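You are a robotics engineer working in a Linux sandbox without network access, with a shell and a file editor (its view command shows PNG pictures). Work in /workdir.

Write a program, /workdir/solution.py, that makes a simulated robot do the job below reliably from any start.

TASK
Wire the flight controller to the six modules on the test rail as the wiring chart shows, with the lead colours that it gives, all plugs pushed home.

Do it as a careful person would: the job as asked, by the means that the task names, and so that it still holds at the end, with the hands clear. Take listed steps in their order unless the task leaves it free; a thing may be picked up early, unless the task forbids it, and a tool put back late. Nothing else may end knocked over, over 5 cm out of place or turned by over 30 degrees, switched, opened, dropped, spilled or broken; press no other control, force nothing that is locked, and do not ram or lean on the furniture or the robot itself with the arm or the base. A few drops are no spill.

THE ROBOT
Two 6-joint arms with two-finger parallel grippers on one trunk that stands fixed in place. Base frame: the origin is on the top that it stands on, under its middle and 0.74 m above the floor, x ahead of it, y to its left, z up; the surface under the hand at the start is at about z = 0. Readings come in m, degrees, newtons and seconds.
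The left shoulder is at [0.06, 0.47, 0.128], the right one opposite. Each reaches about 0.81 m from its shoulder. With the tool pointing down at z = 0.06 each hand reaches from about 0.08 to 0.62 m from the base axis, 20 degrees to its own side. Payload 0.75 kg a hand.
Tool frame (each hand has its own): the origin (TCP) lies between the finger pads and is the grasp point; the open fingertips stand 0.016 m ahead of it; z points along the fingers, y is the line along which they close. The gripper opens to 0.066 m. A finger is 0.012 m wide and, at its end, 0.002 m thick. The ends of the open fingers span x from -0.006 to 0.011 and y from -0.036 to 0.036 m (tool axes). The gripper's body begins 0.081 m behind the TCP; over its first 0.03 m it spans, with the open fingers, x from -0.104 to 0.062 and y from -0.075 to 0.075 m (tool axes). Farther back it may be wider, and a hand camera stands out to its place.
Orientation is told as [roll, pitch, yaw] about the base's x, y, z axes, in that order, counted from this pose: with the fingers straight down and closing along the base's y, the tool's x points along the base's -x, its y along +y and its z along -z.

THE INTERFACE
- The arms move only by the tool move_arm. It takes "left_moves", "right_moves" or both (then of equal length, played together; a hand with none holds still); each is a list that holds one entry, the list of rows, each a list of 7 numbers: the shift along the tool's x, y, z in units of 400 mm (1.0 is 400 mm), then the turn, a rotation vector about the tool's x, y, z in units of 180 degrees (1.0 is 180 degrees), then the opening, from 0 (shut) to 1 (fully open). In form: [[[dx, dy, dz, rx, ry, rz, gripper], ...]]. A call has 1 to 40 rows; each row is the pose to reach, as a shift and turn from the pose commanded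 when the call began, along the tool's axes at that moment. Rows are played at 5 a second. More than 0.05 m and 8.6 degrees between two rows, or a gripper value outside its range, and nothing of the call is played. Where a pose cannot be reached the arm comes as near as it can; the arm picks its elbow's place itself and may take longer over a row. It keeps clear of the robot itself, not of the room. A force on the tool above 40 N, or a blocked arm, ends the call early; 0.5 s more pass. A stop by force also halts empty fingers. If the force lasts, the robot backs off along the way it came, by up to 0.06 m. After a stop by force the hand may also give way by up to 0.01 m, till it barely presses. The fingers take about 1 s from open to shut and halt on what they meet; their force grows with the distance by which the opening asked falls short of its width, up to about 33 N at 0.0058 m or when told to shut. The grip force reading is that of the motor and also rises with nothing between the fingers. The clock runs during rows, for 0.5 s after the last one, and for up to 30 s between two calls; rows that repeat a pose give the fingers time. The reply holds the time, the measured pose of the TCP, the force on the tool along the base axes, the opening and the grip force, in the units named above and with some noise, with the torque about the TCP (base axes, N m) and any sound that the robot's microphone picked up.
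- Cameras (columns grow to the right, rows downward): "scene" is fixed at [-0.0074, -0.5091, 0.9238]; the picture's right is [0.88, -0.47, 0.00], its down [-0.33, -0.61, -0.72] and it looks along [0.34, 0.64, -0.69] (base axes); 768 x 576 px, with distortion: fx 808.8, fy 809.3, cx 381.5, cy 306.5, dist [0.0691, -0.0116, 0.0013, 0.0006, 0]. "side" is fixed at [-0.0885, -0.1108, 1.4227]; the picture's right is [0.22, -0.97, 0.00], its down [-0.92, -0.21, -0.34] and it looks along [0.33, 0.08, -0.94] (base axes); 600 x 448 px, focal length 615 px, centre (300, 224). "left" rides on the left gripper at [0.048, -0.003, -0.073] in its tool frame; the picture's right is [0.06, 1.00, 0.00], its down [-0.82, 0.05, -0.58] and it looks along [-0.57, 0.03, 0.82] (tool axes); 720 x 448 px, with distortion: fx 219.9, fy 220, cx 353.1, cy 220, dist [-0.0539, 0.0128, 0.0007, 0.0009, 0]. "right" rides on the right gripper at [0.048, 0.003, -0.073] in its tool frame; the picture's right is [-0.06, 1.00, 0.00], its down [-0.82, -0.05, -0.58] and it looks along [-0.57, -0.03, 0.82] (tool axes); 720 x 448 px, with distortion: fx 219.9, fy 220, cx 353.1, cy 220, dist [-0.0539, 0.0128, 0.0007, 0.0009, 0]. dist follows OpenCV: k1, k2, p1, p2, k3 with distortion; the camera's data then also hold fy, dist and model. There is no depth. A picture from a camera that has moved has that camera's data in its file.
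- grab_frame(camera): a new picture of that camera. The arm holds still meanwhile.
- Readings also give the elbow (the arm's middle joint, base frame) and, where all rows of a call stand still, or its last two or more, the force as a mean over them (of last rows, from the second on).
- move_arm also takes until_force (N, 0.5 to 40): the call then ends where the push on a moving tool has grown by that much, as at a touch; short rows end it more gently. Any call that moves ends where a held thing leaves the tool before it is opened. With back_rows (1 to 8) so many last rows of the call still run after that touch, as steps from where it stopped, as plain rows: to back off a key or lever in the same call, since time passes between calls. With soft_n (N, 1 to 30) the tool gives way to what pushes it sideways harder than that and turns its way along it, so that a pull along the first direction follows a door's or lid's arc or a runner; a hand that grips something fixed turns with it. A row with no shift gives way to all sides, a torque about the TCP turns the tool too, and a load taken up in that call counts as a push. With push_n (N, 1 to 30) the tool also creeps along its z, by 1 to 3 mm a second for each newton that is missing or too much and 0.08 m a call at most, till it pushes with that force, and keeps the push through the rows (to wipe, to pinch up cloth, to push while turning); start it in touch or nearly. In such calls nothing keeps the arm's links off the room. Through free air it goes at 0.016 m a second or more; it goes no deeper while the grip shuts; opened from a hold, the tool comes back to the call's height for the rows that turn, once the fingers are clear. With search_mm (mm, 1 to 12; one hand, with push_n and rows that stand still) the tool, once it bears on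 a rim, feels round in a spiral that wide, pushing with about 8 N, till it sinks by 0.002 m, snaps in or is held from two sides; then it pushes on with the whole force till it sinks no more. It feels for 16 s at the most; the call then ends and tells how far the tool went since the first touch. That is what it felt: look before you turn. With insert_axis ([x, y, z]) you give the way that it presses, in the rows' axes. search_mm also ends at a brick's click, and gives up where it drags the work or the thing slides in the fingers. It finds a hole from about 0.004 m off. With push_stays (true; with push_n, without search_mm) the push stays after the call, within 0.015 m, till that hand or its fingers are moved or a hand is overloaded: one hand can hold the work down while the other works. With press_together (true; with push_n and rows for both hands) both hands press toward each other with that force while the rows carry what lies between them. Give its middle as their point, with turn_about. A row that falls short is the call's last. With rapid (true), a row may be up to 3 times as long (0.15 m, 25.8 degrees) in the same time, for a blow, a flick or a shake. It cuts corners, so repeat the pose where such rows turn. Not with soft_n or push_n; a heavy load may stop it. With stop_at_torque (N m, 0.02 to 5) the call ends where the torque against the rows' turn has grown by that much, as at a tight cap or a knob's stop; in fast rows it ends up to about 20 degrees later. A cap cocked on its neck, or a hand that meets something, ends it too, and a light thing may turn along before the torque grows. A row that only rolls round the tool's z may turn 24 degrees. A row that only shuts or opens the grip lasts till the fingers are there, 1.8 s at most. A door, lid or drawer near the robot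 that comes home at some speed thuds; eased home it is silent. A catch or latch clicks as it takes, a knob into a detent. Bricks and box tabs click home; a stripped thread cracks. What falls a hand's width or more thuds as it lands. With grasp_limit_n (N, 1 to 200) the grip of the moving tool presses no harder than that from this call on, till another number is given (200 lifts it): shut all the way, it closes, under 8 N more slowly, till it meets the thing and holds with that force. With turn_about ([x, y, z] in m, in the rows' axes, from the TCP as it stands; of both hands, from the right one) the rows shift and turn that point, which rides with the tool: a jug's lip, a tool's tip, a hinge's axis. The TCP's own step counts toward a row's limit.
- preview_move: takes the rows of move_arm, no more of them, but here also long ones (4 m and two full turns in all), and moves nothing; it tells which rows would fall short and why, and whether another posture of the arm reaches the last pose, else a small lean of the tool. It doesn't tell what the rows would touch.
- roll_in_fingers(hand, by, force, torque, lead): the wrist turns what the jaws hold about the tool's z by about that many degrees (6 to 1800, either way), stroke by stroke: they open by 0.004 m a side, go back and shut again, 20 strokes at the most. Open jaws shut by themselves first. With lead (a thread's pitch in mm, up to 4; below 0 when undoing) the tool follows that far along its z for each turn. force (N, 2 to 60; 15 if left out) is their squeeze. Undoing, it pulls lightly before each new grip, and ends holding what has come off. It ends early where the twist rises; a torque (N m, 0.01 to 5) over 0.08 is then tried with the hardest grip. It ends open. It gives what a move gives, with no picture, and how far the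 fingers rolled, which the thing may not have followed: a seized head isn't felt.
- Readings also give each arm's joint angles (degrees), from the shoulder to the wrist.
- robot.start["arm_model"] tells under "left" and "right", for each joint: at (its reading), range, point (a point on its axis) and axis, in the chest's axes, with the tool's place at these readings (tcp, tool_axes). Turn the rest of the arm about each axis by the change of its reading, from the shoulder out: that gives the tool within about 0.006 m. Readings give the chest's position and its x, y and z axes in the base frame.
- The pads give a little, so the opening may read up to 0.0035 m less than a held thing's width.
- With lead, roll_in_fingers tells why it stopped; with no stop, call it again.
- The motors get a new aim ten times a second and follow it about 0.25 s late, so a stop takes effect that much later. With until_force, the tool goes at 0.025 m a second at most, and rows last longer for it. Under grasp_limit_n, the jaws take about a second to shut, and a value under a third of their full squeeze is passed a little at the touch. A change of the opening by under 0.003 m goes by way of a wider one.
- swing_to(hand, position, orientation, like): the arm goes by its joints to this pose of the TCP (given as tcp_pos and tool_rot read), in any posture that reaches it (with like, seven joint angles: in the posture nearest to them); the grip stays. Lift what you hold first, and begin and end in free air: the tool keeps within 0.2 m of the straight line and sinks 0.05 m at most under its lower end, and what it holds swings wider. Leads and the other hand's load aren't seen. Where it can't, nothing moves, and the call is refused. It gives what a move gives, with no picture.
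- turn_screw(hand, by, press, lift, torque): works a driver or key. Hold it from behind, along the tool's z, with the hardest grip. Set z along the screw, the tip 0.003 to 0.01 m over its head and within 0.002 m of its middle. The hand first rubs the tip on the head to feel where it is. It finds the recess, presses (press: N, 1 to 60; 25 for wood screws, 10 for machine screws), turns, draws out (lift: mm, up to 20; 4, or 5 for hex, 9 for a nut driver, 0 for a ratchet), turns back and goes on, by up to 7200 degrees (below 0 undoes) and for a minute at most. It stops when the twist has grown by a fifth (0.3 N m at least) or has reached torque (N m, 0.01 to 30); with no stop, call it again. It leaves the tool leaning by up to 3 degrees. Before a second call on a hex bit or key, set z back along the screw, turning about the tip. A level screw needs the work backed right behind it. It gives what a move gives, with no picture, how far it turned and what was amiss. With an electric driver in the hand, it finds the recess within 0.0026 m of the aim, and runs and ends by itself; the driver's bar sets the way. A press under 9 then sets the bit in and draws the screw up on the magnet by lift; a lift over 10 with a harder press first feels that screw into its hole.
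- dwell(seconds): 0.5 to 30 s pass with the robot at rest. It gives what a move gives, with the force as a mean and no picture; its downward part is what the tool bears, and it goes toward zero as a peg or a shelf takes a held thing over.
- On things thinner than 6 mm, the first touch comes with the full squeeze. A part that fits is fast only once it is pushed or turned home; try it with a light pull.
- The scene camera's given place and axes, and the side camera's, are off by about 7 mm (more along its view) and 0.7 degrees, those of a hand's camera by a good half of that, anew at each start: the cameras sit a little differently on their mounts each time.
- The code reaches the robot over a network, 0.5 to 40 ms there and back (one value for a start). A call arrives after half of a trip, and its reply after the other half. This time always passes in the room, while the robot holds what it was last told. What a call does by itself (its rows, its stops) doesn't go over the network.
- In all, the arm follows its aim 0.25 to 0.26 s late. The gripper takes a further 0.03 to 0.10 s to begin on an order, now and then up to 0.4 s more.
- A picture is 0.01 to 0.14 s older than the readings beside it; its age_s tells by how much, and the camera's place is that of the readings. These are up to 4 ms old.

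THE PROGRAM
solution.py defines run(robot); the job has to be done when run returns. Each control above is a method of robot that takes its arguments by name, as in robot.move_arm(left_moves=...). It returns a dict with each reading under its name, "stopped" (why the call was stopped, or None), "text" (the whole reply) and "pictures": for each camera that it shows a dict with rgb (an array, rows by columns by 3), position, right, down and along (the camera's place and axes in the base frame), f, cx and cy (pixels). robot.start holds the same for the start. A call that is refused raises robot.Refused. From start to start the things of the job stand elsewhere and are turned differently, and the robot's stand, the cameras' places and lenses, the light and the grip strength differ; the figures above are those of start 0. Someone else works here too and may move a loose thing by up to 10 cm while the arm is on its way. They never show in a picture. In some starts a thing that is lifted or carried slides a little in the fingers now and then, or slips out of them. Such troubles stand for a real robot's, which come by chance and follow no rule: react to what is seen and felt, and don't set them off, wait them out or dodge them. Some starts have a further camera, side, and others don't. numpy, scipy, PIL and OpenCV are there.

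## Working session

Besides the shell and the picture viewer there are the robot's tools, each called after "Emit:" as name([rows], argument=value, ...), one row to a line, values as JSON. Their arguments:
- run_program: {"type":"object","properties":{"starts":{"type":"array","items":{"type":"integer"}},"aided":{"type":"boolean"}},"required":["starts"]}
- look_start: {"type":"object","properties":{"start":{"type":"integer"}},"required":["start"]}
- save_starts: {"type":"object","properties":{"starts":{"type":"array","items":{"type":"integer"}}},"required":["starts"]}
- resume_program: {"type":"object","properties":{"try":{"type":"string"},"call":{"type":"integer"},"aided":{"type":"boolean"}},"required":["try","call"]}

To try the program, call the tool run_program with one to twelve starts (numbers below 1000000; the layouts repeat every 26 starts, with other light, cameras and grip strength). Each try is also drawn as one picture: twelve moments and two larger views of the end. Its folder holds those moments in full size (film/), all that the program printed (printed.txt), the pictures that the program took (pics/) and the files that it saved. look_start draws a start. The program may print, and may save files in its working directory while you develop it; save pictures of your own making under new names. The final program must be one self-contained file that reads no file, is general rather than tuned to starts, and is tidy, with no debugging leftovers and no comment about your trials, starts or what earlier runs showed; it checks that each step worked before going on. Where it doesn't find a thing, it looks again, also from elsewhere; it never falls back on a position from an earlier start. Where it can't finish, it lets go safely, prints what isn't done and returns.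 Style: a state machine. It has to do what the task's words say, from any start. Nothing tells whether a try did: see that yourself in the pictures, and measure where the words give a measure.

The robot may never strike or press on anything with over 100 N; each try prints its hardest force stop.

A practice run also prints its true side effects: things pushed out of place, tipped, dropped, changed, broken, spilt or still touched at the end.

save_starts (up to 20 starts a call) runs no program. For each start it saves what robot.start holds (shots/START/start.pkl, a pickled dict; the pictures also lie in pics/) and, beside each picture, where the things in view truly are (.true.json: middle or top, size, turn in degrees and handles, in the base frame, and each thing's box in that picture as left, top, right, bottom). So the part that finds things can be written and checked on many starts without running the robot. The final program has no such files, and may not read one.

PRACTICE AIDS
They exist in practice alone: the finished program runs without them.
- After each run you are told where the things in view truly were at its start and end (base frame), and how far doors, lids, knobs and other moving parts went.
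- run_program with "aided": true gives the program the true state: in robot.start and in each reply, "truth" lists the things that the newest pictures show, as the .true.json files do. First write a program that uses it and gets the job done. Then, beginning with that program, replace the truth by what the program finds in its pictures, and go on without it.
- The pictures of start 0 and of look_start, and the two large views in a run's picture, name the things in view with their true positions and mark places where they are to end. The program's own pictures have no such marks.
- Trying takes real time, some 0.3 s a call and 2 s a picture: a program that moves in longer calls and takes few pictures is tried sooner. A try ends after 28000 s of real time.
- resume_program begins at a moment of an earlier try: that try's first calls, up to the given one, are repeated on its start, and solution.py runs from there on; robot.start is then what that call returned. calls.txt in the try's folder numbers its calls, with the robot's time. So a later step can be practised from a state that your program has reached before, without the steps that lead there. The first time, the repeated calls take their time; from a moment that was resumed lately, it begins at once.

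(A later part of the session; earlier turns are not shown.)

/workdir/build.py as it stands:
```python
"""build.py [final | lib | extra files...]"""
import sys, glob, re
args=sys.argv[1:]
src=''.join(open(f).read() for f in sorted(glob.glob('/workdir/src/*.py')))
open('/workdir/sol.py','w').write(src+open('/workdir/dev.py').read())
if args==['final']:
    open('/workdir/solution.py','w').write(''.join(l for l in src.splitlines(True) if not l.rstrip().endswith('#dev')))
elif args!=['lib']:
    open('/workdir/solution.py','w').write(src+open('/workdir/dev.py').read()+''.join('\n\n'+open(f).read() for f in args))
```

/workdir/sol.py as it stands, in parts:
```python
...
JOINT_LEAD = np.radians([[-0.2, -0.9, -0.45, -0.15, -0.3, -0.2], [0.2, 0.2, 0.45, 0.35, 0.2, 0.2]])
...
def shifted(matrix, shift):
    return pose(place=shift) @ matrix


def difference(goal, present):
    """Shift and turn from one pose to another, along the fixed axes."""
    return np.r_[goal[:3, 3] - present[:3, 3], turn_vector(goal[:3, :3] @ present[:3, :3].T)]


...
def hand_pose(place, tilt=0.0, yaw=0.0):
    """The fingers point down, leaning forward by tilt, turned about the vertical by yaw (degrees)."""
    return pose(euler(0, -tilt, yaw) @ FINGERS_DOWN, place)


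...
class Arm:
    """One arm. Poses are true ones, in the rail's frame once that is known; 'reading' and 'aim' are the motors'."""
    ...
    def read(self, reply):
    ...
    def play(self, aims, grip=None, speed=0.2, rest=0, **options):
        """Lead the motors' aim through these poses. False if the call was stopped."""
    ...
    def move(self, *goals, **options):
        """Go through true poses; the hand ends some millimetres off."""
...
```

```bash
cd /workdir && cat src/77_planner.py; cat tl.py sv.py
```

```text
# --------------------------------------------------------------------------- what to do next

# A plug is taken to a socket, or with direct false to a better place; a cable is lifted by a pinch and laid down anew.
Take = namedtuple("Take", "lead arm plug socket tilt direct")
Pinch = namedtuple("Pinch", "cost place tilt yaw heading hang tips")
Hoist = namedtuple("Hoist", "lead arm pinch place heading")


def map_cells(points):
    return np.clip(np.round((MAP_CORNER - points[..., :2]) / MAP_STEP), 0, np.subtract(MAP_SHAPE, 1)).astype(np.int32)


def gaps_from(points, filled=False):
    """A map of the bench that tells the distance from some points, or from their hull (below 0 within it)."""
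    free, cells = np.ones(MAP_SHAPE, np.uint8), map_cells(points)
    if filled:
        cv2.fillConvexPoly(free, cv2.convexHull(cells[:, ::-1].copy()), 0)
    free[tuple(cells.T)] = 0
    return MAP_STEP * (cv2.distanceTransform(free, cv2.DIST_L2, 5) - filled * cv2.distanceTransform(1 - free, cv2.DIST_L2, 5))


def least_gap(gaps, points):
    return gaps[tuple(map_cells(points).T)].min()


def apart(points, place):
    return np.linalg.norm(points - place[:2], axis=-1)


class Places:
    """The ways to lay something on the bench, each with its tip at a point and turned to a heading."""

    def __init__(self, outline, headings):
        x, y, heading = (axis.ravel() for axis in np.meshgrid(np.arange(-0.30, -0.03, 0.0125), np.arange(-0.30, 0.31, 0.0125), headings))
        tip = np.c_[x, y]
        points = tip[:, None] + outline[:, :1] * towards(heading)[:, None] + outline[:, 1:] * towards(heading + 90)[:, None]
        fits = on_bench(points + (0.012, 0)).all(1) & on_bench(points).all(1)
        self.tip, self.heading, self.points = tip[fits], heading[fits], points[fits]
        self.ahead, self.left = towards(self.heading), towards(self.heading + 90)
        self.cells = map_cells(self.points) @ np.array([MAP_SHAPE[1], 1], np.int32)

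    def at(self, back, left=0.0):
        return self.tip - back * self.ahead + left * self.left

    def crowding(self, gaps, margin):
        """0 where it keeps that margin, 1 where it touches, more where it overlaps."""
        near = ramp(gaps, margin, 0.002).astype(np.float32).ravel()[self.cells]
        return near.max(1) + 2 * near.mean(1)


LEAD_PLACES = Places(np.array([(x, y) for x in np.linspace(0, -0.165, 12) for y in (-0.036, 0, 0.036)]
                              + [(-0.18, -0.022), (-0.19, 0), (-0.18, 0.022)]), range(-60, 61, 15))
PLUG_PLACES = Places(np.array([(x, y) for x in (-0.005, -0.017, -0.029) for y in (-0.012, 0, 0.012)] + [(-0.04, 0)]), range(-105, 106, 15))


def hoist_path(hoist):
    """The hand's poses to peel a pinched cable off the bench, to carry it, and to lay it down."""
    arm, pinch, place = hoist.arm, hoist.pinch, hoist.place
    swing, ahead, top = hoist.heading - pinch.heading, towards(hoist.heading) * pinch.hang, pinch.hang + 0.03
    if len(hoist.lead.open) == 2 and abs(swing) > 120:
        swing -= np.copysign(180, swing)

    def hand(point, height, share):
        return arm.leaned(fingers_at((*point, height), 0, pinch.yaw + share * swing))

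    over = pinch.place + 0.75 * (pinch.tips - pinch.place)
    over[0] = min(over[0], -0.04)
    over += (arm.shoulder[:2] - over) * max(1 - HAND_RANGE / apart(over, arm.shoulder), 0)
    return ([hand(pinch.place + along * (over - pinch.place), up * top, 0) for along, up in ((0.2, 0.27), (0.63, 0.6), (1, 1))],
            [hand((over + place + 0.9 * ahead) / 2, top, 0.5), hand(place + 0.9 * ahead, top, 1)],
            [hand(place + along * ahead, up * pinch.hang + 0.005, 1) for along, up in ((0.85, 0.9), (0.53, 0.68), (0.18, 0.32), (0, 0))])


class Planner:
    """Picks the next step. A lead is wired only once the room that it sweeps is free of the other loose ones."""

    def __init__(self, arms, leads, record):
        self.arms, self.record, self.all_leads = arms, record, leads
        self.leads = [lead for lead in leads if len(lead.points)]
        self.loose = [lead for lead in self.leads if len(lead.open) == 2]
        self.wired = [lead for lead in self.leads if len(lead.open) < 2]
        self.gaps = {lead: gaps_from(lead.points) for lead in self.leads}
        self.crowding = {lead: LEAD_PLACES.crowding(self.gaps[lead], 0.02 if lead in self.loose else 0.035) for lead in self.leads}
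        self.loops = {lead: LEAD_PLACES.crowding(gaps_from(lead.loop(), True), 0.025) for lead in self.leads if lead.open}
        self.pinch, self.unreadiness = functools.cache(self.pinch), functools.cache(self.unreadiness)
        self.hoist_to, self.hardship = functools.cache(self.hoist_to), functools.cache(self.hardship)

    def near_robot(self, hands):
        return sum(ramp(apart(hands, place), radius + 0.125, radius + 0.1) for place, radius in posts(self.arms))

    def remoteness(self, socket, hands):
        """0 where a hand that gets to this socket has an easy reach, 1 where none reaches."""
        arms = [arm for arm in self.arms if arm.stretch(grasp_on(seated(socket), TILTS[-1])) < MOST_STRETCH]
        return ramp(np.min([apart(hands, arm.shoulder) for arm in arms or self.arms], 0), HAND_RANGE - 0.055, HAND_RANGE - 0.015)

    # -- single plugs

    def other_plugs(self, plug=None):
        return [end for lead in self.leads for end in lead.ends if end is not plug]

    def take(self, lead, plug, socket):
        """The best way to take a plug: straight to its socket if an arm can. None if no hand gets at it."""
        ways = []
        for arm, tilt in itertools.product(self.arms, TILTS):
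            hand = grasp_on(plug, tilt)
            stretch = arm.stretch(seated(socket) @ inverse(plug) @ hand)
            direct = stretch < MOST_STRETCH
            cost = (abs(tilt - 20) / 40 + 0.3 * (arm is not self.arms[0]) + 10 * max(arm.stretch(hand) - EASY_STRETCH, 0)
                    + (30 * max(stretch - EASY_STRETCH, 0) if direct else 5) + self.record.misfits[socket, arm.name, tilt])
            ways.append((cost, hand, Take(lead, arm, plug, socket, tilt, direct)))
        for _, hand, take in sorted(ways, key=lambda way: way[0]):
            if abs(heading_of(plug)) < 160 and take.arm.reaches(hand) and has_room(self.arms, hand, PLUG_OPENING, self.other_plugs(plug)):
                return take
        return None

    def takes(self, lead):
        """How to take each of a lead's loose plugs, in the best order. None if the lead has to be laid down anew."""
        if len(lead.plugs) < len(lead.open) or lead.colour in self.record.awkward:
            return None
        plugs = lead.plugs[::-1] if len(lead.open) == 2 and lead.winding() < 0 else lead.plugs
        takes = [self.take(lead, plug, socket) for plug, socket in zip(plugs, lead.open)]
        if None in takes:
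            return None
        if len(takes) == 2:
            outward = [side * (SOCKET_Y[take.socket] - take.plug[1, 3]) for side, take in zip((1, -1), takes)]
            costs = [abs(way) + 10 * max(-0.02 - way, 0) + 0.3 * (not take.direct) for way, take in zip(outward, takes)]
            takes = takes[::-1] if costs[1] < costs[0] else takes
        return takes

    def plug_costs(self, lead, plug, socket, arm):
        """What speaks against each place for a plug of this lead, to be laid there by this arm."""
        places, twins = PLUG_PLACES, [end for end in lead.ends if end is not plug]
        cost = 2 * sum(places.crowding(self.gaps[other], 0.018) for other in self.leads if other is not lead)
        cost += 2 * apart(places.tip, seated(socket)[:, 3]) + np.abs(places.heading) / 150
        for twin in twins[:1]:
            half = lead.course[:CABLE_STEPS // 3] if twin is lead.ends[0] else lead.course[-CABLE_STEPS // 3:]
            slack = places.at(2 * TIP) - boot_of(twin)[:2]
            needed = np.linalg.norm(slack, axis=1) + 0.0004 * np.abs(wrapped(bearing(slack) - places.heading)) + 0.045
            cost += places.crowding(gaps_from(np.r_[half, plug_points(twin)]), 0.02) + 10 * ramp(needed, CABLE_LENGTH - 0.02, CABLE_LENGTH)
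        hands = places.at(TIP + 0.06)
        return (cost + 5 * self.remoteness(socket, hands) + 10 * ramp(apart(hands, arm.shoulder), HAND_RANGE - 0.045, HAND_RANGE)
                + 10 * self.near_robot(places.at(TIP)))

    def plug_places(self, take):
        """The poses in which to lay down a plug that doesn't go straight to its socket, the best first."""
        order = np.argsort(self.plug_costs(take.lead, take.plug, take.socket, take.arm))[:40]
        return [pose(euler(0, 0, PLUG_PLACES.heading[k]), (*PLUG_PLACES.at(TIP)[k], BODY_HALF[2])) for k in order]

    # -- whole leads

    def pinch(self, lead, arm):
        """Where this arm can pinch a cable, clear of the others: a loose lead at its middle, else near its loose end."""
        whole, way = len(lead.open) == 2, 1 if lead.plugs else -1
        course, showing, steps = lead.course[::way], lead.showing[::way], np.arange(len(lead.course))
        if len(course) < 8:
            return None
        best = 6 if not whole else CABLE_STEPS // 2 if len(lead.ends) == 1 and way == 1 else len(course) // 2
        around = np.concatenate([np.zeros((0, 2)), *map(plug_points, lead.ends)] + [other.points for other in self.leads if other is not lead])
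        gaps = np.minimum(distances(course, around), (cdist(course, course) + (np.abs(steps[:, None] - steps) < 7)).min(1))
        costs = (np.abs(steps - best) / 8 + 4 * ramp(gaps, 0.018, 0.007) + 2 * ramp(showing, 0.25, 0.05)
                 + 4 * (distances(course, self.record.missed) < 0.015) + 4 * self.near_robot(course))
        usable = (gaps > 0.005) & (apart(course, arm.shoulder) < HAND_RANGE + 0.07) & (steps > 2) & (steps < len(course) - (3 if whole else 16))
        for k in np.argsort(costs)[usable[np.argsort(costs)]][:20]:
            heading = bearing(course[k - 2] - course[k + 2])
            tips = (course[0] + course[-1]) / 2 if whole else course[0]
            hang = min(CABLE_STEP * (CABLE_STEPS // 2 + abs(k - best)) + 0.022 if whole else CABLE_STEP * k + 2 * TIP, 0.23)
            waist = bearing(course[k] - arm.shoulder[:2])
            wrist = wrapped(2 * (heading - waist)) / 2
            for tilt, yaw in itertools.product((0, 14, -14, 25, -25), (waist + wrist, waist + wrist - np.copysign(180, wrist))):
                hand = fingers_at((*course[k], PINCH_Z), tilt, yaw)
                if abs(yaw - waist) < 125 and abs(yaw) < 150 and has_room(self.arms, hand, CABLE_OPENING, self.other_plugs()) and arm.reaches(hand):
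                    if whole:
                        heading += 90 * np.sign(wrapped(bearing(tips - course[k]) - heading))
                    cost = costs[k] / 4 + abs(tilt) / 100 + 0.2 * (arm is not self.arms[0])
                    return Pinch(cost, course[k], tilt, yaw, wrapped(heading), hang, tips)
        return None

    def hardship(self, lead, arm, places):
        """What speaks against each place as the hand's way to it goes."""
        pinch = self.pinch(lead, arm)
        return (pinch.cost + 20 * self.near_robot(places.at(pinch.hang))
                + 20 * ramp(apart(places.at(0.1 * pinch.hang), arm.shoulder), HAND_RANGE, HAND_RANGE + 0.015))

    def hoist_to(self, lead, arm, places, k):
        """The step that lifts a lead to one of the places; None if the arm doesn't reach all the way."""
        pinch = self.pinch(lead, arm)
        hoist = Hoist(lead, arm, pinch, places.at(pinch.hang)[k], places.heading[k])
        return hoist if arm.reaches(*(part[-1] for part in hoist_path(hoist))) else None

    def best_hoist(self, lead, places, costs):
        """The cheapest place to which a lead can be lifted, by costs for each arm: (cost, its number, the step), or None."""
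        ways = []
        for arm in self.arms:
            if self.pinch(lead, arm):
                total = costs(arm) + self.hardship(lead, arm, places)
                ways += [(total[k], k, arm) for k in np.argsort(total)[:40]]
        for cost, k, arm in sorted(ways, key=lambda way: way[0]):
            if self.hoist_to(lead, arm, places, k):
                return cost, k, self.hoist_to(lead, arm, places, k)
        return None

    def new_place(self, lead, costs):
        costs = costs + 4 * sum(self.crowding[other] for other in self.wired)
        return self.best_hoist(lead, LEAD_PLACES, lambda arm: costs)

    def unreadiness(self, lead):
        """For each place of a lead, the steps that it would still need before it could be wired from there."""
        places, (left, right) = LEAD_PLACES, SOCKET_Y[lead.sockets]
        steps = np.maximum(ramp(places.tip[:, 1], left, left + 0.03), ramp(places.tip[:, 1], right, right - 0.03))
        steps = np.maximum(steps, ramp(places.tip[:, 0], -0.23, -0.26))
        for socket, side in zip(lead.sockets, (0.03, -0.03)):
            steps = np.maximum(steps, 0.8 * self.remoteness(socket, places.at(TIP + 0.06, side)))
        return steps + np.abs(places.heading) / 200 + apart(places.tip, np.array([0, (left + right) / 2]))

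    def lies_ready(self, lead):
        left, right = SOCKET_Y[lead.sockets]
        return (right - 0.04 < np.mean([plug[1, 3] for plug in lead.plugs]) < left + 0.04 and abs(lead.winding()) == 1
                and all(abs(heading_of(plug)) < 85 and plug[0, 3] > -0.31 for plug in lead.plugs)
                and (lead.colour in self.record.on_top or all(least_gap(self.gaps[other], lead.points) > 0.004 for other in self.wired)))

    def clear_room(self, lead, points):
        """The cost of lifting the other loose leads out of the room that this one sweeps from these points, and the steps."""
        room = gaps_from(np.concatenate([lead.loop(), points]), True)
        in_room, crowding = LEAD_PLACES.crowding(room, 0.025), {other: self.crowding[other] for other in self.loose}
        blocking = [other for other in self.loose if other is not lead and self.record.hoists[other.colour] < MOST_HOISTS
                    and least_gap(room, other.points) < 0.004]
        total, steps = 0.0, []
        while blocking:
            ways = [self.new_place(other, 4 * in_room + 3 * sum(crowding[each] for each in crowding if each is not other)
                                   + 0.7 * self.unreadiness(other) + 0.15 * sum(self.loops[each] for each in self.loops if each is not other))
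                    for other in blocking]
            if not any(ways):
                return total + 6 * len(blocking), steps
            cost, k, step = min(filter(None, ways), key=lambda way: way[0])
            total, crowding[step.lead] = total + 1 + cost, LEAD_PLACES.crowding(gaps_from(LEAD_PLACES.points[k]), 0.02)
            steps.append(step), blocking.remove(step.lead)
        return total, steps

    def options(self, lead):
        """Ways to get a loose lead wired, as (cost, first step): from where it lies, or from a place before its sockets."""
        options, tired = [], self.record.hoists[lead.colour] >= MOST_HOISTS
        takes = self.takes(lead)
        if takes:
            cost, steps = self.clear_room(lead, lead.points)
            options.append((cost + sum(not take.direct for take in takes) + 30 * (not self.lies_ready(lead)), (steps + takes)[0]))
        if not (options and (tired or options[0][0] < 1.5)):
            way = self.new_place(lead, 3 * self.unreadiness(lead) + sum(self.crowding[other] for other in self.loose if other is not lead))
            if way:
                cost, steps = self.clear_room(lead, LEAD_PLACES.points[way[1]])
                under = [step for step in steps if least_gap(self.gaps[step.lead], LEAD_PLACES.points[way[1]]) < 0.012]
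                options.append((1 + 0.3 * way[0] + cost + self.record.hoists[lead.colour], steps[0] if under else way[2]))
        return options

    def second_end(self, lead):
        """The next step for a lead with one plug home."""
        takes = self.takes(lead)
        if takes:
            return takes[0]
        plug = lead.plugs[0] if lead.plugs else None
        way = self.best_hoist(lead, PLUG_PLACES, lambda arm: self.plug_costs(lead, plug, lead.open[0], arm))
        return way and way[2]

    def next_step(self, colours, current):
        """The next step for one of the leads of these colours, the current one if possible: (its colour, the step), or None."""
        for lead in self.wired:
            step = lead.open and lead.colour in colours and self.second_end(lead)
            if step:
                return lead.colour, step
        leads = [lead for lead in self.loose if lead.colour in colours]
        for group in ([lead for lead in leads if lead.colour == current], leads):
            options = [(cost - 15 * lead.loop()[:, 0].min(), lead.colour, step) for lead in group for cost, step in self.options(lead)]
            trace("note", "options", *[f"{colour} {cost:.1f} {type(step).__name__} {step.lead.colour};" for cost, colour, step in options])  #dev
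            if options:
                return min(options, key=lambda option: option[0])[1:]
        return None


class Record:
    """What the work so far has taught."""

    def __init__(self):
        self.hoists, self.setbacks, self.misfits = Counter(), Counter(), Counter()
        self.awkward, self.on_top, self.missed = set(), set(), np.zeros((0, 2))
"""tl.py RUN ST [from to]: timeline"""
import sys,re,glob
d=glob.glob(f'/workdir/runs/{int(sys.argv[1]):03d}_start{sys.argv[2]}')[0]
lo,hi=(int(sys.argv[3]),int(sys.argv[4])) if len(sys.argv)>3 else (0,1e9)
out=[];call=0;t=0;last=None
for l in open(d+'/log.txt'):
    l=l.rstrip()
    if l.startswith('== '):
        w=l.split(); call=int(w[3]); t=w[5]
        if w[1]=='scan': out.append([call,f'{call}/{t}s'])
        elif out and w[1] in('lay_down','check','finish'): out[-1].append(w[1])
        state=w[1]; continue
    if not out: continue
    o=out[-1]
    if l.startswith('# step'): o.append(re.sub(r'\], \[',' ',l[7:]).replace('[[','@').replace(']]','').replace(', ',','))
    elif l.startswith('# SETBACK'): o.append('!!'+l.split(' ',3)[3].replace("the fingers didn't get its",'bad').replace("its ",""))
    elif l.startswith('# in '): o.append('IN' if l.endswith('True') else 'miss'+l[l.index('['):l.index(']')+1].replace('  ',' '))
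    elif l.startswith('# held'): 
        if float(l.split()[-1])<0.85: o.append('h'+l.split()[-1])
    elif l.startswith('# over') and float(l.split()[-1])>0.03: o.append(l[2:])
    elif l.startswith('# beside') and int(l.split()[-1])>3: o.append(l[2:])
    elif l.startswith('# aside'): o.append('a'+','.join(l.split()[2:]))
    elif l.startswith('# tip'): o.append('t')
    elif l.startswith('# FAULT'): o.append('FAULT')
    elif l.startswith('# verify'):
        w=l.split()
        if float(w[-1])<0.7 or abs(float(w[-2]))>1.8: o.append('V'+','.join(w[2:]))
    elif ' mv ' in l:
        op=float(re.search(r'op(-?[\d.]+)',l)[1]); sq=float(re.search(r'sq(-?[\d.]+)',l)[1])
        if state in('pinch','grasp') and sq>10 and last is not None and last<10: o.append(f'op{op}')
        last=sq
        if 'pop' in l: o.append('POP')
        if 'left the tool' in l: o.append('SLIP')
        if 'passed its limit' in l or 'blocked' in l: o.append('FORCE')
        if 'thud' in l: o.append('thud')
for o in out:
    if lo<=o[0]<=hi: print(*o[1:])
"""sv.py RUN ST [first last | list]: bird's-eye of scans with the step"""
from off import *
run,st=int(sys.argv[1]),int(sys.argv[2]); d=rundir(run,st)
scans=[c for n,c,t in states(run,st) if n=='scan']
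if len(sys.argv)>3:
    scans=[c for c in scans if (int(sys.argv[3].split('-')[0])<=c<=int(sys.argv[3].split('-')[1]) if '-' in sys.argv[3] else str(c) in sys.argv[3].split(','))]
S=0.0019 if len(scans)>6 else 0.0012; steps=sorted(glob.glob(d+'/steps/*.pkl')); ims=[]
allscans=[c for n,c,t in states(run,st) if n=='scan']+[1e9]
for c in scans[:24]:
    nxt=min(x for x in allscans if x>c); mine=[f for f in steps if c<int(f[-8:-4])<nxt]
    if not mine: continue
    s=pickle.load(open(mine[-1],'rb')); x0,y0=0.03,0.35
    im=np.ascontiguousarray(top(pics_after(run,st,c,5),x0=x0,x1=-0.43,y0=y0,y1=-0.35,s=S))
    px=lambda p: np.round((np.array([x0,y0])-np.asarray(p)[...,:2])[...,::-1]/S*16).astype('i4')
    for col,course,ends in s['leads']:
        for q in course[::3]: cv2.circle(im,px(q).tolist(),10,(0,0,0),-1,cv2.LINE_AA,4)
        for e in ends:
            if e[2,3]<0.018: cv2.polylines(im,[px(apply(e,[(-.012,-.009,0),(.012,-.009,0),(.022,0,0),(.012,.009,0),(-.012,.009,0)]))],True,(255,0,255),1,cv2.LINE_AA,4)
    m=s.get('marks',[])
    if len(m): cv2.circle(im,px(m[0]).tolist(),int(16*0.014/S),(0,255,255),1,cv2.LINE_AA,4); cv2.line(im,px(m[-2]).tolist(),px(m[-1]).tolist(),(0,255,255),1,cv2.LINE_AA,4)
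    cv2.putText(im,f"{c} {s['text']}",(3,im.shape[0]-6),0,0.45,(255,255,0),1); ims.append(im)
sheet('a',ims,4 if len(scans)>6 else 2 if len(ims)<5 else 3)
```

```bash
cd /workdir && cat off.py; ls runs/017_start29; sed -n '/^41[0-9] /,/^440 /p' runs/017_start29/log.txt | cut -c1-330; sed -n 415,426p runs/017_start29/calls.txt | cut -c1-300
```

```text
import os; os.environ['OFFLINE']='1'
from sol import *
import types, glob, sys, re
def fake(st):
    return types.SimpleNamespace(start=pickle.load(open(f'/workdir/shots/{st}/start.pkl','rb')))
def from_log(arm,l):
    arm.reading=pose(l['R'],l['p']); arm.joints=arm.solve(arm.reading,np.radians(l['q'])[arm.used])[0]; arm.opening=l['op']
    return Picture(arm,l['pic'])
_A={}
def load(path):
    """a traced picture, with the calibration that it had"""
    d=pickle.load(open(path,'rb')); import copy
    if d['arm'] not in _A: _A[d['arm']]=Arm(fake(0),d['arm'])
    arm=copy.copy(_A[d['arm']]); arm.errors=d['errors']; arm.frame=d['frame']; arm.white=d['white']; arm.mat=d['mat']
    p=Picture.__new__(Picture); p.__dict__.update(d); p.arm=arm; p.rgb=cv2.imdecode(d['rgb'],1); p.refresh()
    return p
COL=dict(red=(255,0,0),orange=(255,130,0),yellow=(255,255,0),green=(0,255,0),blue=(0,80,255),purple=(170,0,255),white=(255,255,255),black=(0,255,255))
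def classes(p):
    L=shades(p); return np.clip(sum(L[k][...,None]*np.array(COL[k]) for k in L),0,255).astype('u1')
def cal_arm(st):
    log=pickle.load(open(f'runs/005_start{st}/log.pkl','rb')); L=Arm(fake(st),'left'); c=pickle.load(open(f'tmp/cal{st}.pkl','rb')); L.errors,L.frame=c[:2]
    L.survey=[from_log(L,l) for l in log if l['arm']=='left']; learn_colours(L); return L,log
def save(name,rows):
    cv2.imwrite(f'/workdir/tmp/{name}.png',np.vstack([np.hstack(r) for r in rows])[...,::-1])
def draw(p,plug,im,col=(255,255,0),S=1,o=(0,0)):
    for sh in outlines(p,plug):
        if sh.part!='stub': cv2.polylines(im,[np.round(((sh.pixels-o+0.5)*S-0.5)*16).astype('i4')],True,col,1,cv2.LINE_AA,4)
def zoom(p,plug,S=4,w=64,h=64,cl=False,more=(),edges=None):
    c=p.project(plug[:3,3]); o=np.round(c-[w/2,h/2]).astype(int)
    src=classes(p) if cl else (255*(p.rgb/255.)**0.7).astype('u1')
    im=cv2.resize(cv2.getRectSubPix(src,(w,h),(o[0]+(w-1)/2,o[1]+(h-1)/2)),None,fx=S,fy=S,interpolation=cv2.INTER_CUBIC)
    draw(p,plug,im,(255,0,255),S,o)
    if edges:
        for e,wt in zip(*plug_edges(p,edges,plug,2)[2:]):
            if wt>0.1: cv2.circle(im,tuple(np.round(((e-o+0.5)*S-0.5)*16).astype(int).tolist()),16,(0,int(255*wt),0),-1,cv2.LINE_AA,4)
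    for m in more: draw(p,m,im,(0,255,255),S,o)
    return np.ascontiguousarray(im[::-1,::-1])
def show(T): return f"{(T[:3,3]*1000).round(1)} {Rotation.from_matrix(T[:3,:3]).as_euler('xyz',degrees=True).round(1)}"
def crop(p,x0,y0,x1,y1,S=3,g=0.7):
    im=(255*(p.rgb[y0:y1,x0:x1]/255.)**g).astype('u1')
    return np.ascontiguousarray(cv2.resize(im,None,fx=S,fy=S,interpolation=cv2.INTER_CUBIC)[::-1,::-1])
def pks(run): return sorted(glob.glob(f'/workdir/runs/{run:03d}_*/pk/*.pkl'))
def rundir(run,st=None): return glob.glob(f'/workdir/runs/{run:03d}_start{"*" if st is None else st}')[0]
def pk(run,st,n): return load(f'{rundir(run,st)}/pk/{n:04d}.pkl')
def states(run,st):
    return [(l.split()[1],int(l.split()[3]),float(l.split()[5])) for l in open(rundir(run,st)+'/log.txt') if l.startswith('==')]
def pics_after(run,st,call,n):
    fs=[f for f in sorted(glob.glob(rundir(run,st)+'/pk/*.pkl')) if int(f[-8:-4])>call][:n]
    return [load(f) for f in fs]
def top(pics,x0=0.05,x1=-0.25,y0=0.31,y1=-0.31,s=0.0013,z=0.005):
    pts=grid((x0,y0,z),(0,-s,0),(-s,0,0),int((y0-y1)/s),int((x0-x1)/s)); best=np.zeros(pts.shape[:2]); im=np.zeros(pts.shape,'u1')
    for p in pics:
        d=pts-p.pose[:3,3]; q=(p.sample(p.clear,pts)>0.99)*p.pose[2,3]/np.linalg.norm(d,axis=2)**2
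        m=q>best; im[m]=p.sample(p.rgb,pts)[m]; best[m]=q[m]
    return (255*(im/255.)**0.8).astype('u1')
def label(im,t):
    im=np.ascontiguousarray(im); cv2.putText(im,str(t),(3,14),0,0.5,(255,255,0),1); return im
def sheet(name,ims,cols):
    ims=list(ims)
    while len(ims)%cols: ims.append(ims[0]*0)
    save(name,[ims[k:k+cols] for k in range(0,len(ims),cols)])
WIRING=dict(white=(0,9),yellow=(1,7),red=(2,11),green=(3,8),blue=(4,6),orange=(5,10))
def draw_leads(im,leads,x0=0.05,y0=0.33,s=0.0012):
    im=np.ascontiguousarray(im)
    px=lambda p: np.round((np.array([x0,y0])-np.asarray(p)[...,:2])[...,::-1]/s*16).astype('i4')
    for L in leads:
        for q in L.course: cv2.circle(im,px(q).tolist(),12,(0,0,0),-1,cv2.LINE_AA,4)
        for e in L.ends: cv2.polylines(im,[px(apply(e,[(-.01,-.007,0),(.01,-.007,0),(.02,0,0),(.01,.007,0),(-.01,.007,0)]))],True,(255,0,255),1,cv2.LINE_AA,4)
    return im
calls.txt
film
film.png
leads.txt
log.txt
pics
pk
printed.txt
solution.py
state
steps
410 mv l n5 [-187.   -77.3   60.1] [  0.5 -19.5 -21.9] e[-0.6 -3.3 10.1] F[ 0.4 -1.1 -4.3] op12.7 sq33.1  
411 pic left
# held [ 1.   0.4 14.6] [-180.   -21.1  179.7] 0.93
== carry call 411 t 1258
412 mv l n8 [-56.  -74.2  40.9] [ -0.4 -21.5  -0.1] e[-0.9  2.3 -7.3] F[ 0.8 -1.2  1.1] op12.7 sq32.8  
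413 mv l n3 [-48.5 -75.5  34. ] [ -0.3 -21.2  -0.3] e[ 1.5 -0.5 -1.4] F[-4.7  4.5  0.3] op12.7 sq33.2  
414 pic left
# held [ 0.8  0.1 14.2] [180.  -21.4 179.8] 0.93
== align call 414 t 1267
415 mv l n2 [-41.5 -72.   34.1] [ -0.2 -20.9   0.2] e[ 1.1 -0.7 -1.8] F[-4.8  6.  -0.3] op12.7 sq33.4  
416 mv l n2 [-36.5 -73.5  33.9] [  0.2 -21.4  -0.1] e[ 2.1  0.5 -1.3] F[-4.8  5.2 -0.6] op12.7 sq33.0  
417 mv l n2 [-30.2 -71.5  34.8] [  0.4 -21.6  -0.1] e[ 1.2 -0.5 -1.5] F[-5.7  5.1  0.3] op12.7 sq33.0  
418 mv l n1 [-28.8 -71.7  34.5] [ -0.1 -21.    0.1] e[ 2.  -1.7 -1.8] F[-4.3  4.8  0.9] op12.7 sq32.7  
419 mv l n1 [-24.2 -73.5  34. ] [ -0.3 -21.1   0.1] e[ 1.4 -0.7 -1.4] F[-4.6  5.1 -0.7] op12.7 sq33.1  
# tip [-2.8 -0.9 -0.6]
== insert call 419 t 1278
420 mv l n1 [-22.6 -74.8  33.2] [  0.  -21.1  -0.2] e[ 3.1  1.  -0.5] F[-6.6  6.8 -0.3] op12.7 sq33.6  
421 pic left
422 mv l n2 [-21.2 -75.8  30.6] [  1.4 -19.7  -1.8] e[1.9 2.3 1.9] F[-7.8 -2.1  4. ] op12.8 sq33.1 {'push_n': 15, 'search_mm': 3} the left tool went since the first touch: [0.0012, 0.0002, -0.0017]
# in 5 left 20 [-0.1 -3.3 -4.5] False
423 pic left
== withdraw call 423 t 1313
424 mv l n4 [-28.1 -62.9  35.9] [  1.6 -21.   -0.8] e[-19.8 -14.8   0.4] F[ 5.8 -6.1 -1.1] op12.7 sq33.0  
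425 pic left
# held [ 1.2  0.2 13.6] [179.9 -12.6 179.6] 0.98
== align call 425 t 1317
426 mv l n2 [-20.9 -58.7  41. ] [  0.2 -13.9   0.7] e[-18.1 -15.4  -9.1] F[-4.9  4.8  0.3] op12.7 sq32.6  
427 mv l n1 [-20.3 -60.9  36.9] [  0.5 -13.2   1. ] e[-18.5 -14.9  -9.4] F[-4.8  5.2  0.2] op12.7 sq33.0  
428 mv l n1 [-20.  -62.7  35.5] [  0.7 -12.9   0.7] e[-14.9 -13.3  -8.5] F[-7.1  6.7 -0.1] op12.7 sq33.1  
429 mv l n1 [-20.  -64.8  34.6] [  0.5 -12.6   0.4] e[-10.1 -12.1  -7.5] F[-9.4  6.   1. ] op12.7 sq32.9  
430 mv l n1 [-19.7 -68.1  33.5] [  0.4 -12.4   0.3] e[-6.6 -9.1 -6.6] F[-14.7   9.2   1.2] op12.7 sq33.4  
# tip [-0.9  4.9 -1.1]
431 mv l n3 [-32.4 -61.   33.7] [  0.8 -13.    0.5] e[-19.2 -13.5   0.8] F[ 6.4 -5.8 -1.2] op12.7 sq32.7  
432 mv l n3 [-26.2 -63.1  37.6] [ -0.5 -13.6   1.7] e[-16.6 -14.   -9.6] F[-5.7  4.8  0.2] op12.7 sq32.6  
433 mv l n1 [-21.2 -62.6  35.4] [  0.2 -13.4   0.7] e[-17.2 -13.8  -9.4] F[-5.4  4.9  0.7] op12.7 sq33.2  
434 mv l n1 [-20.1 -62.5  34. ] [  0.7 -12.8   0.5] e[-15.2 -12.9  -8.6] F[-6.8  4.9 -0.8] op12.7 sq33.3  
435 mv l n1 [-19.9 -64.2  33.5] [  0.8 -12.3   0.3] e[-11.2 -11.4  -7.8] F[-9.8  7.8 -0.2] op12.7 sq32.5  
436 mv l n1 [-19.4 -66.5  32.5] [  0.9 -12.    0.2] e[ -7.4 -10.   -6.2] F[-11.5   6.8   1.9] op12.7 sq33.3  
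# tip [-0.8  6.7 -2.2]
437 mv l n3 [-33.8 -59.8  34.8] [  0.7 -13.1   0.9] e[-18.8 -13.7   0.9] F[ 6.  -6.2 -1.6] op12.7 sq32.7  
438 mv l n3 [-26.1 -62.4  36.5] [ -0.2 -13.4   1.9] e[-17.2 -14.   -9.1] F[-6.4  5.6 -0.5] op12.7 sq32.8  
439 mv l n1 [-21.9 -61.3  35.6] [  0.3 -12.9   1. ] e[-17.3 -14.1  -9.5] F[-5.6  5.2 -0.7] op12.7 sq32.8  
440 mv l n1 [-20.  -62.9  34.1] [  0.6 -12.8   0.7] e[-15.6 -12.3  -8.8] F[-7.1  4.9 -0.8] op12.7 sq32.8  
415 696.8 s move_arm
416 697.7 s move_arm
417 698.6 s move_arm
418 699.4 s move_arm
419 700.1 s move_arm
420 700.9 s move_arm
421 700.9 s grab_frame
422 718.1 s move_arm
423 718.1 s grab_frame
424 719.5 s move_arm
425 719.5 s grab_frame
426 720.8 s move_arm
```

```bash
cd /workdir && grep -h "push_n" runs/017_start*/log.txt | cut -c1-420
```

```text
218 mv r n2 [ -19.9 -243.7   33.5] [ -1.3 -16.8   3.2] e[-4.1 -2.5  1.9] F[-17.5  -8.4  -2.3] op13.0 sq22.0 {'push_n': 15, 'search_mm': 3} the right tool went since the first touch: [0.002, 0.0003, -0.0003] | stops so far: 1, the hardest at 40 N
293 mv r n2 [ -15.2 -245.2   36. ] [ -0.2 -27.3   1.7] e[-7.1  0.5 -2.9] F[0.5 2.5 2.5] op12.8 sq22.7 {'push_n': 15, 'search_mm': 3} the right tool went since the first touch: [0.008, -0.002, 0.0008] | heard: snap | stops so far: 2, the hardest at 40 N | stopped in row 2 (right hand): it sank and bears again, or is held from two sides
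339 mv l n2 [-18.2  12.9  36.9] [  1.3 -13.5  -1.6] e[-1.4  2.4  4. ] F[-14.7   3.2  -2.8] op13.0 sq22.2 {'push_n': 15, 'search_mm': 3} the left tool went since the first touch: [0.0023, 0.0015, 0.0001] | stops so far: 2, the hardest at 40 N
207 mv l n2 [ -21.1 -139.2   30.3] [  0.7 -18.6  -1.1] e[3.8 2.3 4.6] F[-13.    6.3   3.8] op12.8 sq32.8 {'push_n': 15, 'search_mm': 3} the left tool went since the first touch: [0.0014, -0.0002, -0.001]
224 mv l n2 [ -12.1 -135.5   33.9] [  0.5 -11.3  -1.2] e[-15.1  -4.3  -7.7] F[-2.8  2.1  0.4] op12.8 sq33.3 {'push_n': 15, 'search_mm': 3} the left tool went since the first touch: [0.0054, -0.0004, 0.0003] | heard: snap | stopped in row 2 (left hand): it sank and bears again, or is held from two sides
259 mv l n2 [-15.3  71.6  35.7] [  0.6 -20.1  -0.2] e[-4.   1.8 -3.8] F[-0.9  1.4  2.7] op12.6 sq32.8 {'push_n': 15, 'search_mm': 3} the left tool went since the first touch: [0.0064, 0.0004, 0.0003] | heard: snap | stopped in row 2 (left hand): it sank and bears again, or is held from two sides
319 mv r n2 [ -12.8 -245.2   35.6] [ -0.7 -18.9   1.1] e[-6.3  1.7  2.9] F[-2.1 -2.   2.6] op12.9 sq33.2 {'push_n': 15, 'search_mm': 3} the right tool went since the first touch: [0.0072, -0.0012, 0.0002] | heard: snap | stopped in row 2 (right hand): it sank and bears again, or is held from two sides
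363 mv l n2 [-14.4  13.6  35. ] [  1.  -19.4  -0.6] e[-3.8  2.  -0.8] F[-1.7  1.9  0.5] op12.9 sq33.0 {'push_n': 15, 'search_mm': 3} the left tool went since the first touch: [0.0063, 0.0005, 0.0004] | heard: snap | stopped in row 2 (left hand): it sank and bears again, or is held from two sides
422 mv l n2 [-21.2 -75.8  30.6] [  1.4 -19.7  -1.8] e[1.9 2.3 1.9] F[-7.8 -2.1  4. ] op12.8 sq33.1 {'push_n': 15, 'search_mm': 3} the left tool went since the first touch: [0.0012, 0.0002, -0.0017]
1041 mv l n2 [-14.4 189.7  35.7] [  0.  -19.3  -0.1] e[0.  1.3 2.9] F[-2.8  0.5  4.8] op12.9 sq33.0 {'push_n': 15, 'search_mm': 3} the left tool went since the first touch: [0.0067, 0.0007, 0.0] | heard: snap | stops so far: 3, the hardest at 49 N | stopped in row 2 (left hand): it sank and bears again, or is held from two sides
1077 mv l n2 [-15.1  42.9  35.1] [  0.8 -20.1  -0.4] e[-3.4  1.  -0.4] F[-2.6  1.9  3.7] op12.9 sq33.4 {'push_n': 15, 'search_mm': 3} the left tool went since the first touch: [0.0065, 0.0003, 0.0004] | heard: snap | stops so far: 3, the hardest at 49 N | stopped in row 2 (left hand): it sank and bears again, or is held from two sides
1252 mv l n2 [-14.8 -44.1  34.5] [  0.8 -19.6  -0.3] e[-1.8 -0.7  2.9] F[-1.5  2.2 -1.3] op12.7 sq33.5 {'push_n': 15, 'search_mm': 3} the left tool went since the first touch: [0.007, 0.001, 0.0004] | heard: snap | stops so far: 6, the hardest at 49 N | stopped in row 2 (left hand): it sank and bears again, or is held from two sides
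1314 mv l n2 [-12.7 244.7  34.9] [ -0.1 -18.6   0.2] e[-3.7  2.6  0.6] F[-1.8  0.5  5. ] op12.9 sq33.2 {'push_n': 15, 'search_mm': 3} the left tool went since the first touch: [0.0061, 0.0004, 0.0003] | heard: snap | stops so far: 6, the hardest at 49 N | stopped in row 2 (left hand): it sank and bears again, or is held from two sides
1379 mv l n2 [-13.5 -15.2  35.4] [  0.7 -19.9  -0.5] e[-4.  -0.3 -0.2] F[-1.4  2.5  1.4] op13.0 sq32.8 {'push_n': 15, 'search_mm': 3} the left tool went since the first touch: [0.0067, 0.0007, 0.0004] | heard: snap | stops so far: 6, the hardest at 49 N | stopped in row 2 (left hand): it sank and bears again, or is held from two sides
1416 mv l n2 [-14.3 134.4  34.3] [  0.5 -19.5  -0.9] e[-3.   1.8 -1.4] F[-0.8  0.8  4.2] op12.9 sq32.9 {'push_n': 15, 'search_mm': 3} the left tool went since the first touch: [0.0067, 0.0009, 0.0005] | heard: snap | stops so far: 6, the hardest at 49 N | stopped in row 2 (left hand): it sank and bears again, or is held from two sides
145 mv l n2 [ -16.7 -187.7   35.5] [  0.4 -26.3  -5.6] e[-7.1 -4.4  1.3] F[-0.9  0.3 -0.8] op12.7 sq33.3 {'push_n': 15, 'search_mm': 3} the left tool went since the first touch: [0.0082, 0.0052, 0.0036] | heard: snap | stopped in row 2 (left hand): it sank and bears again, or is held from two sides
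180 mv l n2 [-15.1 -73.2  36.4] [  1.5 -18.3  -0.8] e[-5.6  1.9 -4.5] F[ 1.7 -2.4  3.2] op12.6 sq33.6 {'push_n': 15, 'search_mm': 3} the left tool went since the first touch: [0.0072, 0.0007, 0.0005] | heard: snap | stopped in row 2 (left hand): it sank and bears again, or is held from two sides
267 mv l n2 [-12.1 190.   37. ] [ -0.2 -19.9   0.3] e[-3.9  0.7 -0.8] F[-2.2 -0.2  3.8] op12.7 sq32.9 {'push_n': 15, 'search_mm': 3} the left tool went since the first touch: [0.0067, 0.0006, 0.0005] | heard: snap | stopped in row 2 (left hand): it sank and bears again, or is held from two sides
303 mv l n2 [-14.8  42.9  36.8] [  0.8 -16.6  -0.5] e[-4.7 -1.6 -1.2] F[-0.2  0.8  2.5] op12.7 sq33.0 {'push_n': 15, 'search_mm': 3} the left tool went since the first touch: [0.0071, 0.0007, 0.0] | heard: snap | stopped in row 2 (left hand): it sank and bears again, or is held from two sides
345 mv l n2 [-16.5  13.9  35.6] [  1.1 -28.4  -0.3] e[-6.5 -0.1 -0.2] F[-1.1  2.2  4. ] op12.9 sq33.0 {'push_n': 15, 'search_mm': 3} the left tool went since the first touch: [0.0067, 0.0004, 0.0001] | heard: snap | stopped in row 2 (left hand): it sank and bears again, or is held from two sides
409 mv r n2 [ -11.6 -244.2   36.2] [-1.2 -9.5  1.7] e[-4.8  1.8  3.7] F[-1.9 -3.3  1.3] op12.9 sq33.4 {'push_n': 15, 'search_mm': 3} the right tool went since the first touch: [0.0072, -0.0012, 0.0005] | heard: snap | stopped in row 2 (right hand): it sank and bears again, or is held from two sides
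596 mv l n2 [-15.9  72.4  34.8] [  1.5 -20.2  -1.3] e[-1.8  2.2 -0.1] F[-0.6  1.1  3.4] op12.7 sq33.1 {'push_n': 15, 'search_mm': 3} the left tool went since the first touch: [0.0058, -0.0001, 0.0007] | heard: snap | stopped in row 2 (left hand): it sank and bears again, or is held from two sides
633 mv l n2 [ -20.9 -136.7   31.3] [  0.7 -18.2  -3.2] e[ 1.1 -0.1  1.5] F[-10.4  -3.2   4.4] op12.8 sq33.4 {'push_n': 15, 'search_mm': 3} the left tool went since the first touch: [0.0019, -0.0005, -0.0015]
705 mv l n2 [ -13.4 -134.    35.4] [  2.6 -10.7  -3.5] e[-5.  -0.2 -5.6] F[ 6.  -7.2  4.8] op12.8 sq32.9 {'push_n': 15, 'search_mm': 3} the left tool went since the first touch: [0.0085, 0.0035, 0.003] | heard: snap | stops so far: 1, the hardest at 40 N | stopped in row 2 (left hand): it sank and bears again, or is held from two sides
776 mv l n2 [-18.6 -17.8  38.9] [  3.4 -18.1  -2.2] e[ 0.3  2.3 -4.3] F[-12.3   6.3  -3.7] op12.8 sq32.7 {'push_n': 15, 'search_mm': 3} the left tool went since the first touch: [0.0011, -0.0008, 0.0022] | stops so far: 1, the hardest at 40 N
934 mv l n2 [ -6.8 135.1  37.7] [ -0.3 -17.5  -0.2] e[-10.6  -0.3  -6.1] F[-1.7  0.1  6.1] op12.9 sq32.9 {'push_n': 15, 'search_mm': 3} the left tool went since the first touch: [0.0048, -0.0003, 0.0001] | heard: snap | stops so far: 1, the hardest at 40 N | stopped in row 2 (left hand): it sank and bears again, or is held from two sides
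970 mv l n2 [-12.3 -14.6  35.9] [  1.  -11.8  -0.9] e[-4.7 -0.7 -0.7] F[0.8 0.3 1.4] op12.9 sq32.8 {'push_n': 15, 'search_mm': 3} the left tool went since the first touch: [0.0071, 0.0011, 0.0003] | heard: snap | stops so far: 1, the hardest at 40 N | stopped in row 2 (left hand): it sank and bears again, or is held from two sides
1061 mv l n2 [-12.  -44.2  35.8] [  2.3 -16.7  -1.1] e[-5.8  1.1 -2.6] F[-3.5  2.8 -0.3] op12.8 sq33.0 {'push_n': 15, 'search_mm': 3} the left tool went since the first touch: [0.0071, 0.0005, 0.0007] | heard: snap | stops so far: 1, the hardest at 40 N | stopped in row 2 (left hand): it sank and bears again, or is held from two sides
1098 mv l n2 [-12.9 245.2  34. ] [ -0.6 -17.3   0.4] e[-5.4  0.5  0.6] F[0.  0.4 3. ] op12.8 sq32.9 {'push_n': 15, 'search_mm': 3} the left tool went since the first touch: [0.0064, 0.0005, -0.0005] | heard: snap | stops so far: 1, the hardest at 40 N | stopped in row 2 (left hand): it sank and bears again, or is held from two sides
168 mv l n2 [-14.  -44.3  35.4] [  0.8 -18.1  -0.5] e[-4.6  0.8  1.9] F[ 0.6 -1.1  2.8] op12.9 sq32.6 {'push_n': 15, 'search_mm': 3} the left tool went since the first touch: [0.0075, 0.0007, -0.0008] | heard: snap | stopped in row 2 (left hand): it sank and bears again, or is held from two sides
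217 mv l n2 [-15.7 244.6  35.9] [ -0.  -19.   -0.2] e[-5.1  2.8 -0. ] F[ 0.5 -0.2  5. ] op12.6 sq33.0 {'push_n': 15, 'search_mm': 3} the left tool went since the first touch: [0.0051, 0.0, 0.0002] | heard: snap | stopped in row 2 (left hand): it sank and bears again, or is held from two sides
330 mv l n2 [-13.6  71.9  36.2] [  0.5 -20.   -0.2] e[-2.7 -0.2 -2. ] F[-1.3  0.2  3.3] op12.6 sq32.8 {'push_n': 15, 'search_mm': 3} the left tool went since the first touch: [0.0064, 0.0003, 0.0004] | heard: snap | stopped in row 2 (left hand): it sank and bears again, or is held from two sides
374 mv l n2 [ -15.  -135.8   33.6] [  0.5 -20.   -1.5] e[-2.3  0.1  1.7] F[-0.2  0.1 -0.6] op12.7 sq32.8 {'push_n': 15, 'search_mm': 3} the left tool went since the first touch: [0.0069, 0.0009, -0.0013] | heard: snap | stopped in row 2 (left hand): it sank and bears again, or is held from two sides
502 mv r n2 [ -12.9 -244.8   34.9] [ -1.2 -16.7   0.4] e[-8.  -3.  -1.3] F[-0.9 -1.1  2.4] op12.8 sq33.0 {'push_n': 15, 'search_mm': 3} the right tool went since the first touch: [0.0073, -0.0007, -0.0017] | heard: snap | stopped in row 2 (right hand): it sank and bears again, or is held from two sides
547 mv l n2 [-14.8  13.9  34.8] [  0.4 -19.   -0.4] e[-3.   1.9 -2.9] F[-2.3  1.7  1.5] op12.8 sq33.3 {'push_n': 15, 'search_mm': 3} the left tool went since the first touch: [0.0069, 0.0009, 0.0004] | heard: snap | stopped in row 2 (left hand): it sank and bears again, or is held from two sides
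622 mv l n2 [-13.7 134.4  34.2] [  0.3 -19.3  -0.2] e[-4.9  2.1 -1.5] F[-0.5  0.   3. ] op12.8 sq32.8 {'push_n': 15, 'search_mm': 3} the left tool went since the first touch: [0.0063, 0.0006, 0.0004] | heard: snap | stopped in row 2 (left hand): it sank and bears again, or is held from two sides
667 mv l n2 [-14.3 -15.2  33.6] [  0.5 -19.5  -0.3] e[-4.2 -0.  -1. ] F[-1.6  2.8  0.7] op12.6 sq32.7 {'push_n': 15, 'search_mm': 3} the left tool went since the first touch: [0.0069, 0.0007, 0.0001] | heard: snap | stopped in row 2 (left hand): it sank and bears again, or is held from two sides
718 mv l n2 [-12.9 -73.5  35.8] [  1.9 -19.5  -1.5] e[-4.3  1.6 -1.1] F[ 0.5 -1.4  2.1] op12.9 sq33.1 {'push_n': 15, 'search_mm': 3} the left tool went since the first touch: [0.0071, 0.0007, 0.0003] | heard: snap | stopped in row 2 (left hand): it sank and bears again, or is held from two sides
783 mv l n2 [ -23.9 -195.9   30. ] [ -0.2 -28.2  -7.2] e[3.  7.1 1.5] F[-2.5  4.5 -0.5] op12.7 sq32.9 {'push_n': 15, 'search_mm': 3} the left tool went since the first touch: [-0.0004, -0.0026, -0.0008] | stops so far: 1 | stopped in row 2 (left hand): the arm was blocked
794 mv l n2 [ -22.7 -192.3   36.3] [  0.3 -27.5  -4.7] e[ 2.   3.8 -3.8] F[-9.6 -6.4  4.9] op12.7 sq32.9 {'push_n': 15, 'search_mm': 3} the left tool went since the first touch: [0.0006, 0.0005, 0.001] | stops so far: 1
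843 mv r n2 [ -24.3 -187.9   31.6] [ -1.1 -28.2   0.9] e[-2.9 -2.3  3.2] F[-1.7 -3.2 -2. ] op13.0 sq33.0 {'push_n': 15, 'search_mm': 3} the right tool went since the first touch: [0.0001, -0.0002, -0.0037] | stops so far: 2, the hardest at 41 N | stopped in row 2 (right hand): the force on the tool passed its limit at 41 N (the readings are from after the stop)
860 mv r n2 [ -15.5 -191.9   35. ] [ -0.5 -25.6   3.8] e[-10.3   0.9  -5.6] F[1.4 1.9 1.4] op13.0 sq33.1 {'push_n': 15, 'search_mm': 3} the right tool went since the first touch: [0.0082, -0.0044, 0.0008] | heard: snap | stops so far: 2, the hardest at 41 N | stopped in row 2 (right hand): it sank and bears again, or is held from two sides
```

```bash
cd /workdir && cat > tmp/x_sync.py <<'EOF'
def run(robot):
    arm = Arm(robot, "right")
    def say(tag):
        extra = ' | '.join(l for l in arm.text.split('\n') if not l.startswith(('left', 'right', 'chest', 'time_s')))
        print(tag, (arm.reading[:3,3]*1000).round(1), 'e', (difference(arm.aim, arm.reading)*1000).round(1), arm.force, extra)
    P = hand_pose((0.36, -0.44, 0.08))
    arm.move(P, grip=0.0); say('above')
    print('PREVIEW', robot.preview_move(right_moves=[[[0,0,0,0,0,0,0]]]))
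    for trial in range(3):
        arm.move(shifted(P, (0,0,-0.055)), speed=0.05); say('near')
        if trial == 2: arm.play([arm.aim], rest=10, push_n=15, insert_axis=[0,0,1])
        else: arm.play([arm.aim], rest=1, push_n=15, search_mm=3, insert_axis=[0,0,1])
        say('pushed')
        r = robot.preview_move(right_moves=[[[0,0,0,0,0,0,0]]]); print('PREVIEW', r if isinstance(r,str) else r.get('text'))
        arm.aim = arm.reading
        if trial >= 1:
            arm.play([shifted(arm.aim, (0,0,0.03))], speed=0.025, until_force=1); say('sync')
        arm.move(P); say('above')
        if trial == 0:
            from scipy.spatial.transform import Rotation as R
            arm.read(robot.swing_to(hand='right', position=[0.36,-0.44,0.10], orientation=[0,0,0])); arm.aim = hand_pose((0.36,-0.44,0.10)); say('swung')
            arm.lead = JOINT_LEAD.copy(); arm.move(P); say('above')
EOF
python3 build.py tmp/x_sync.py
```

```text
(no output)
```

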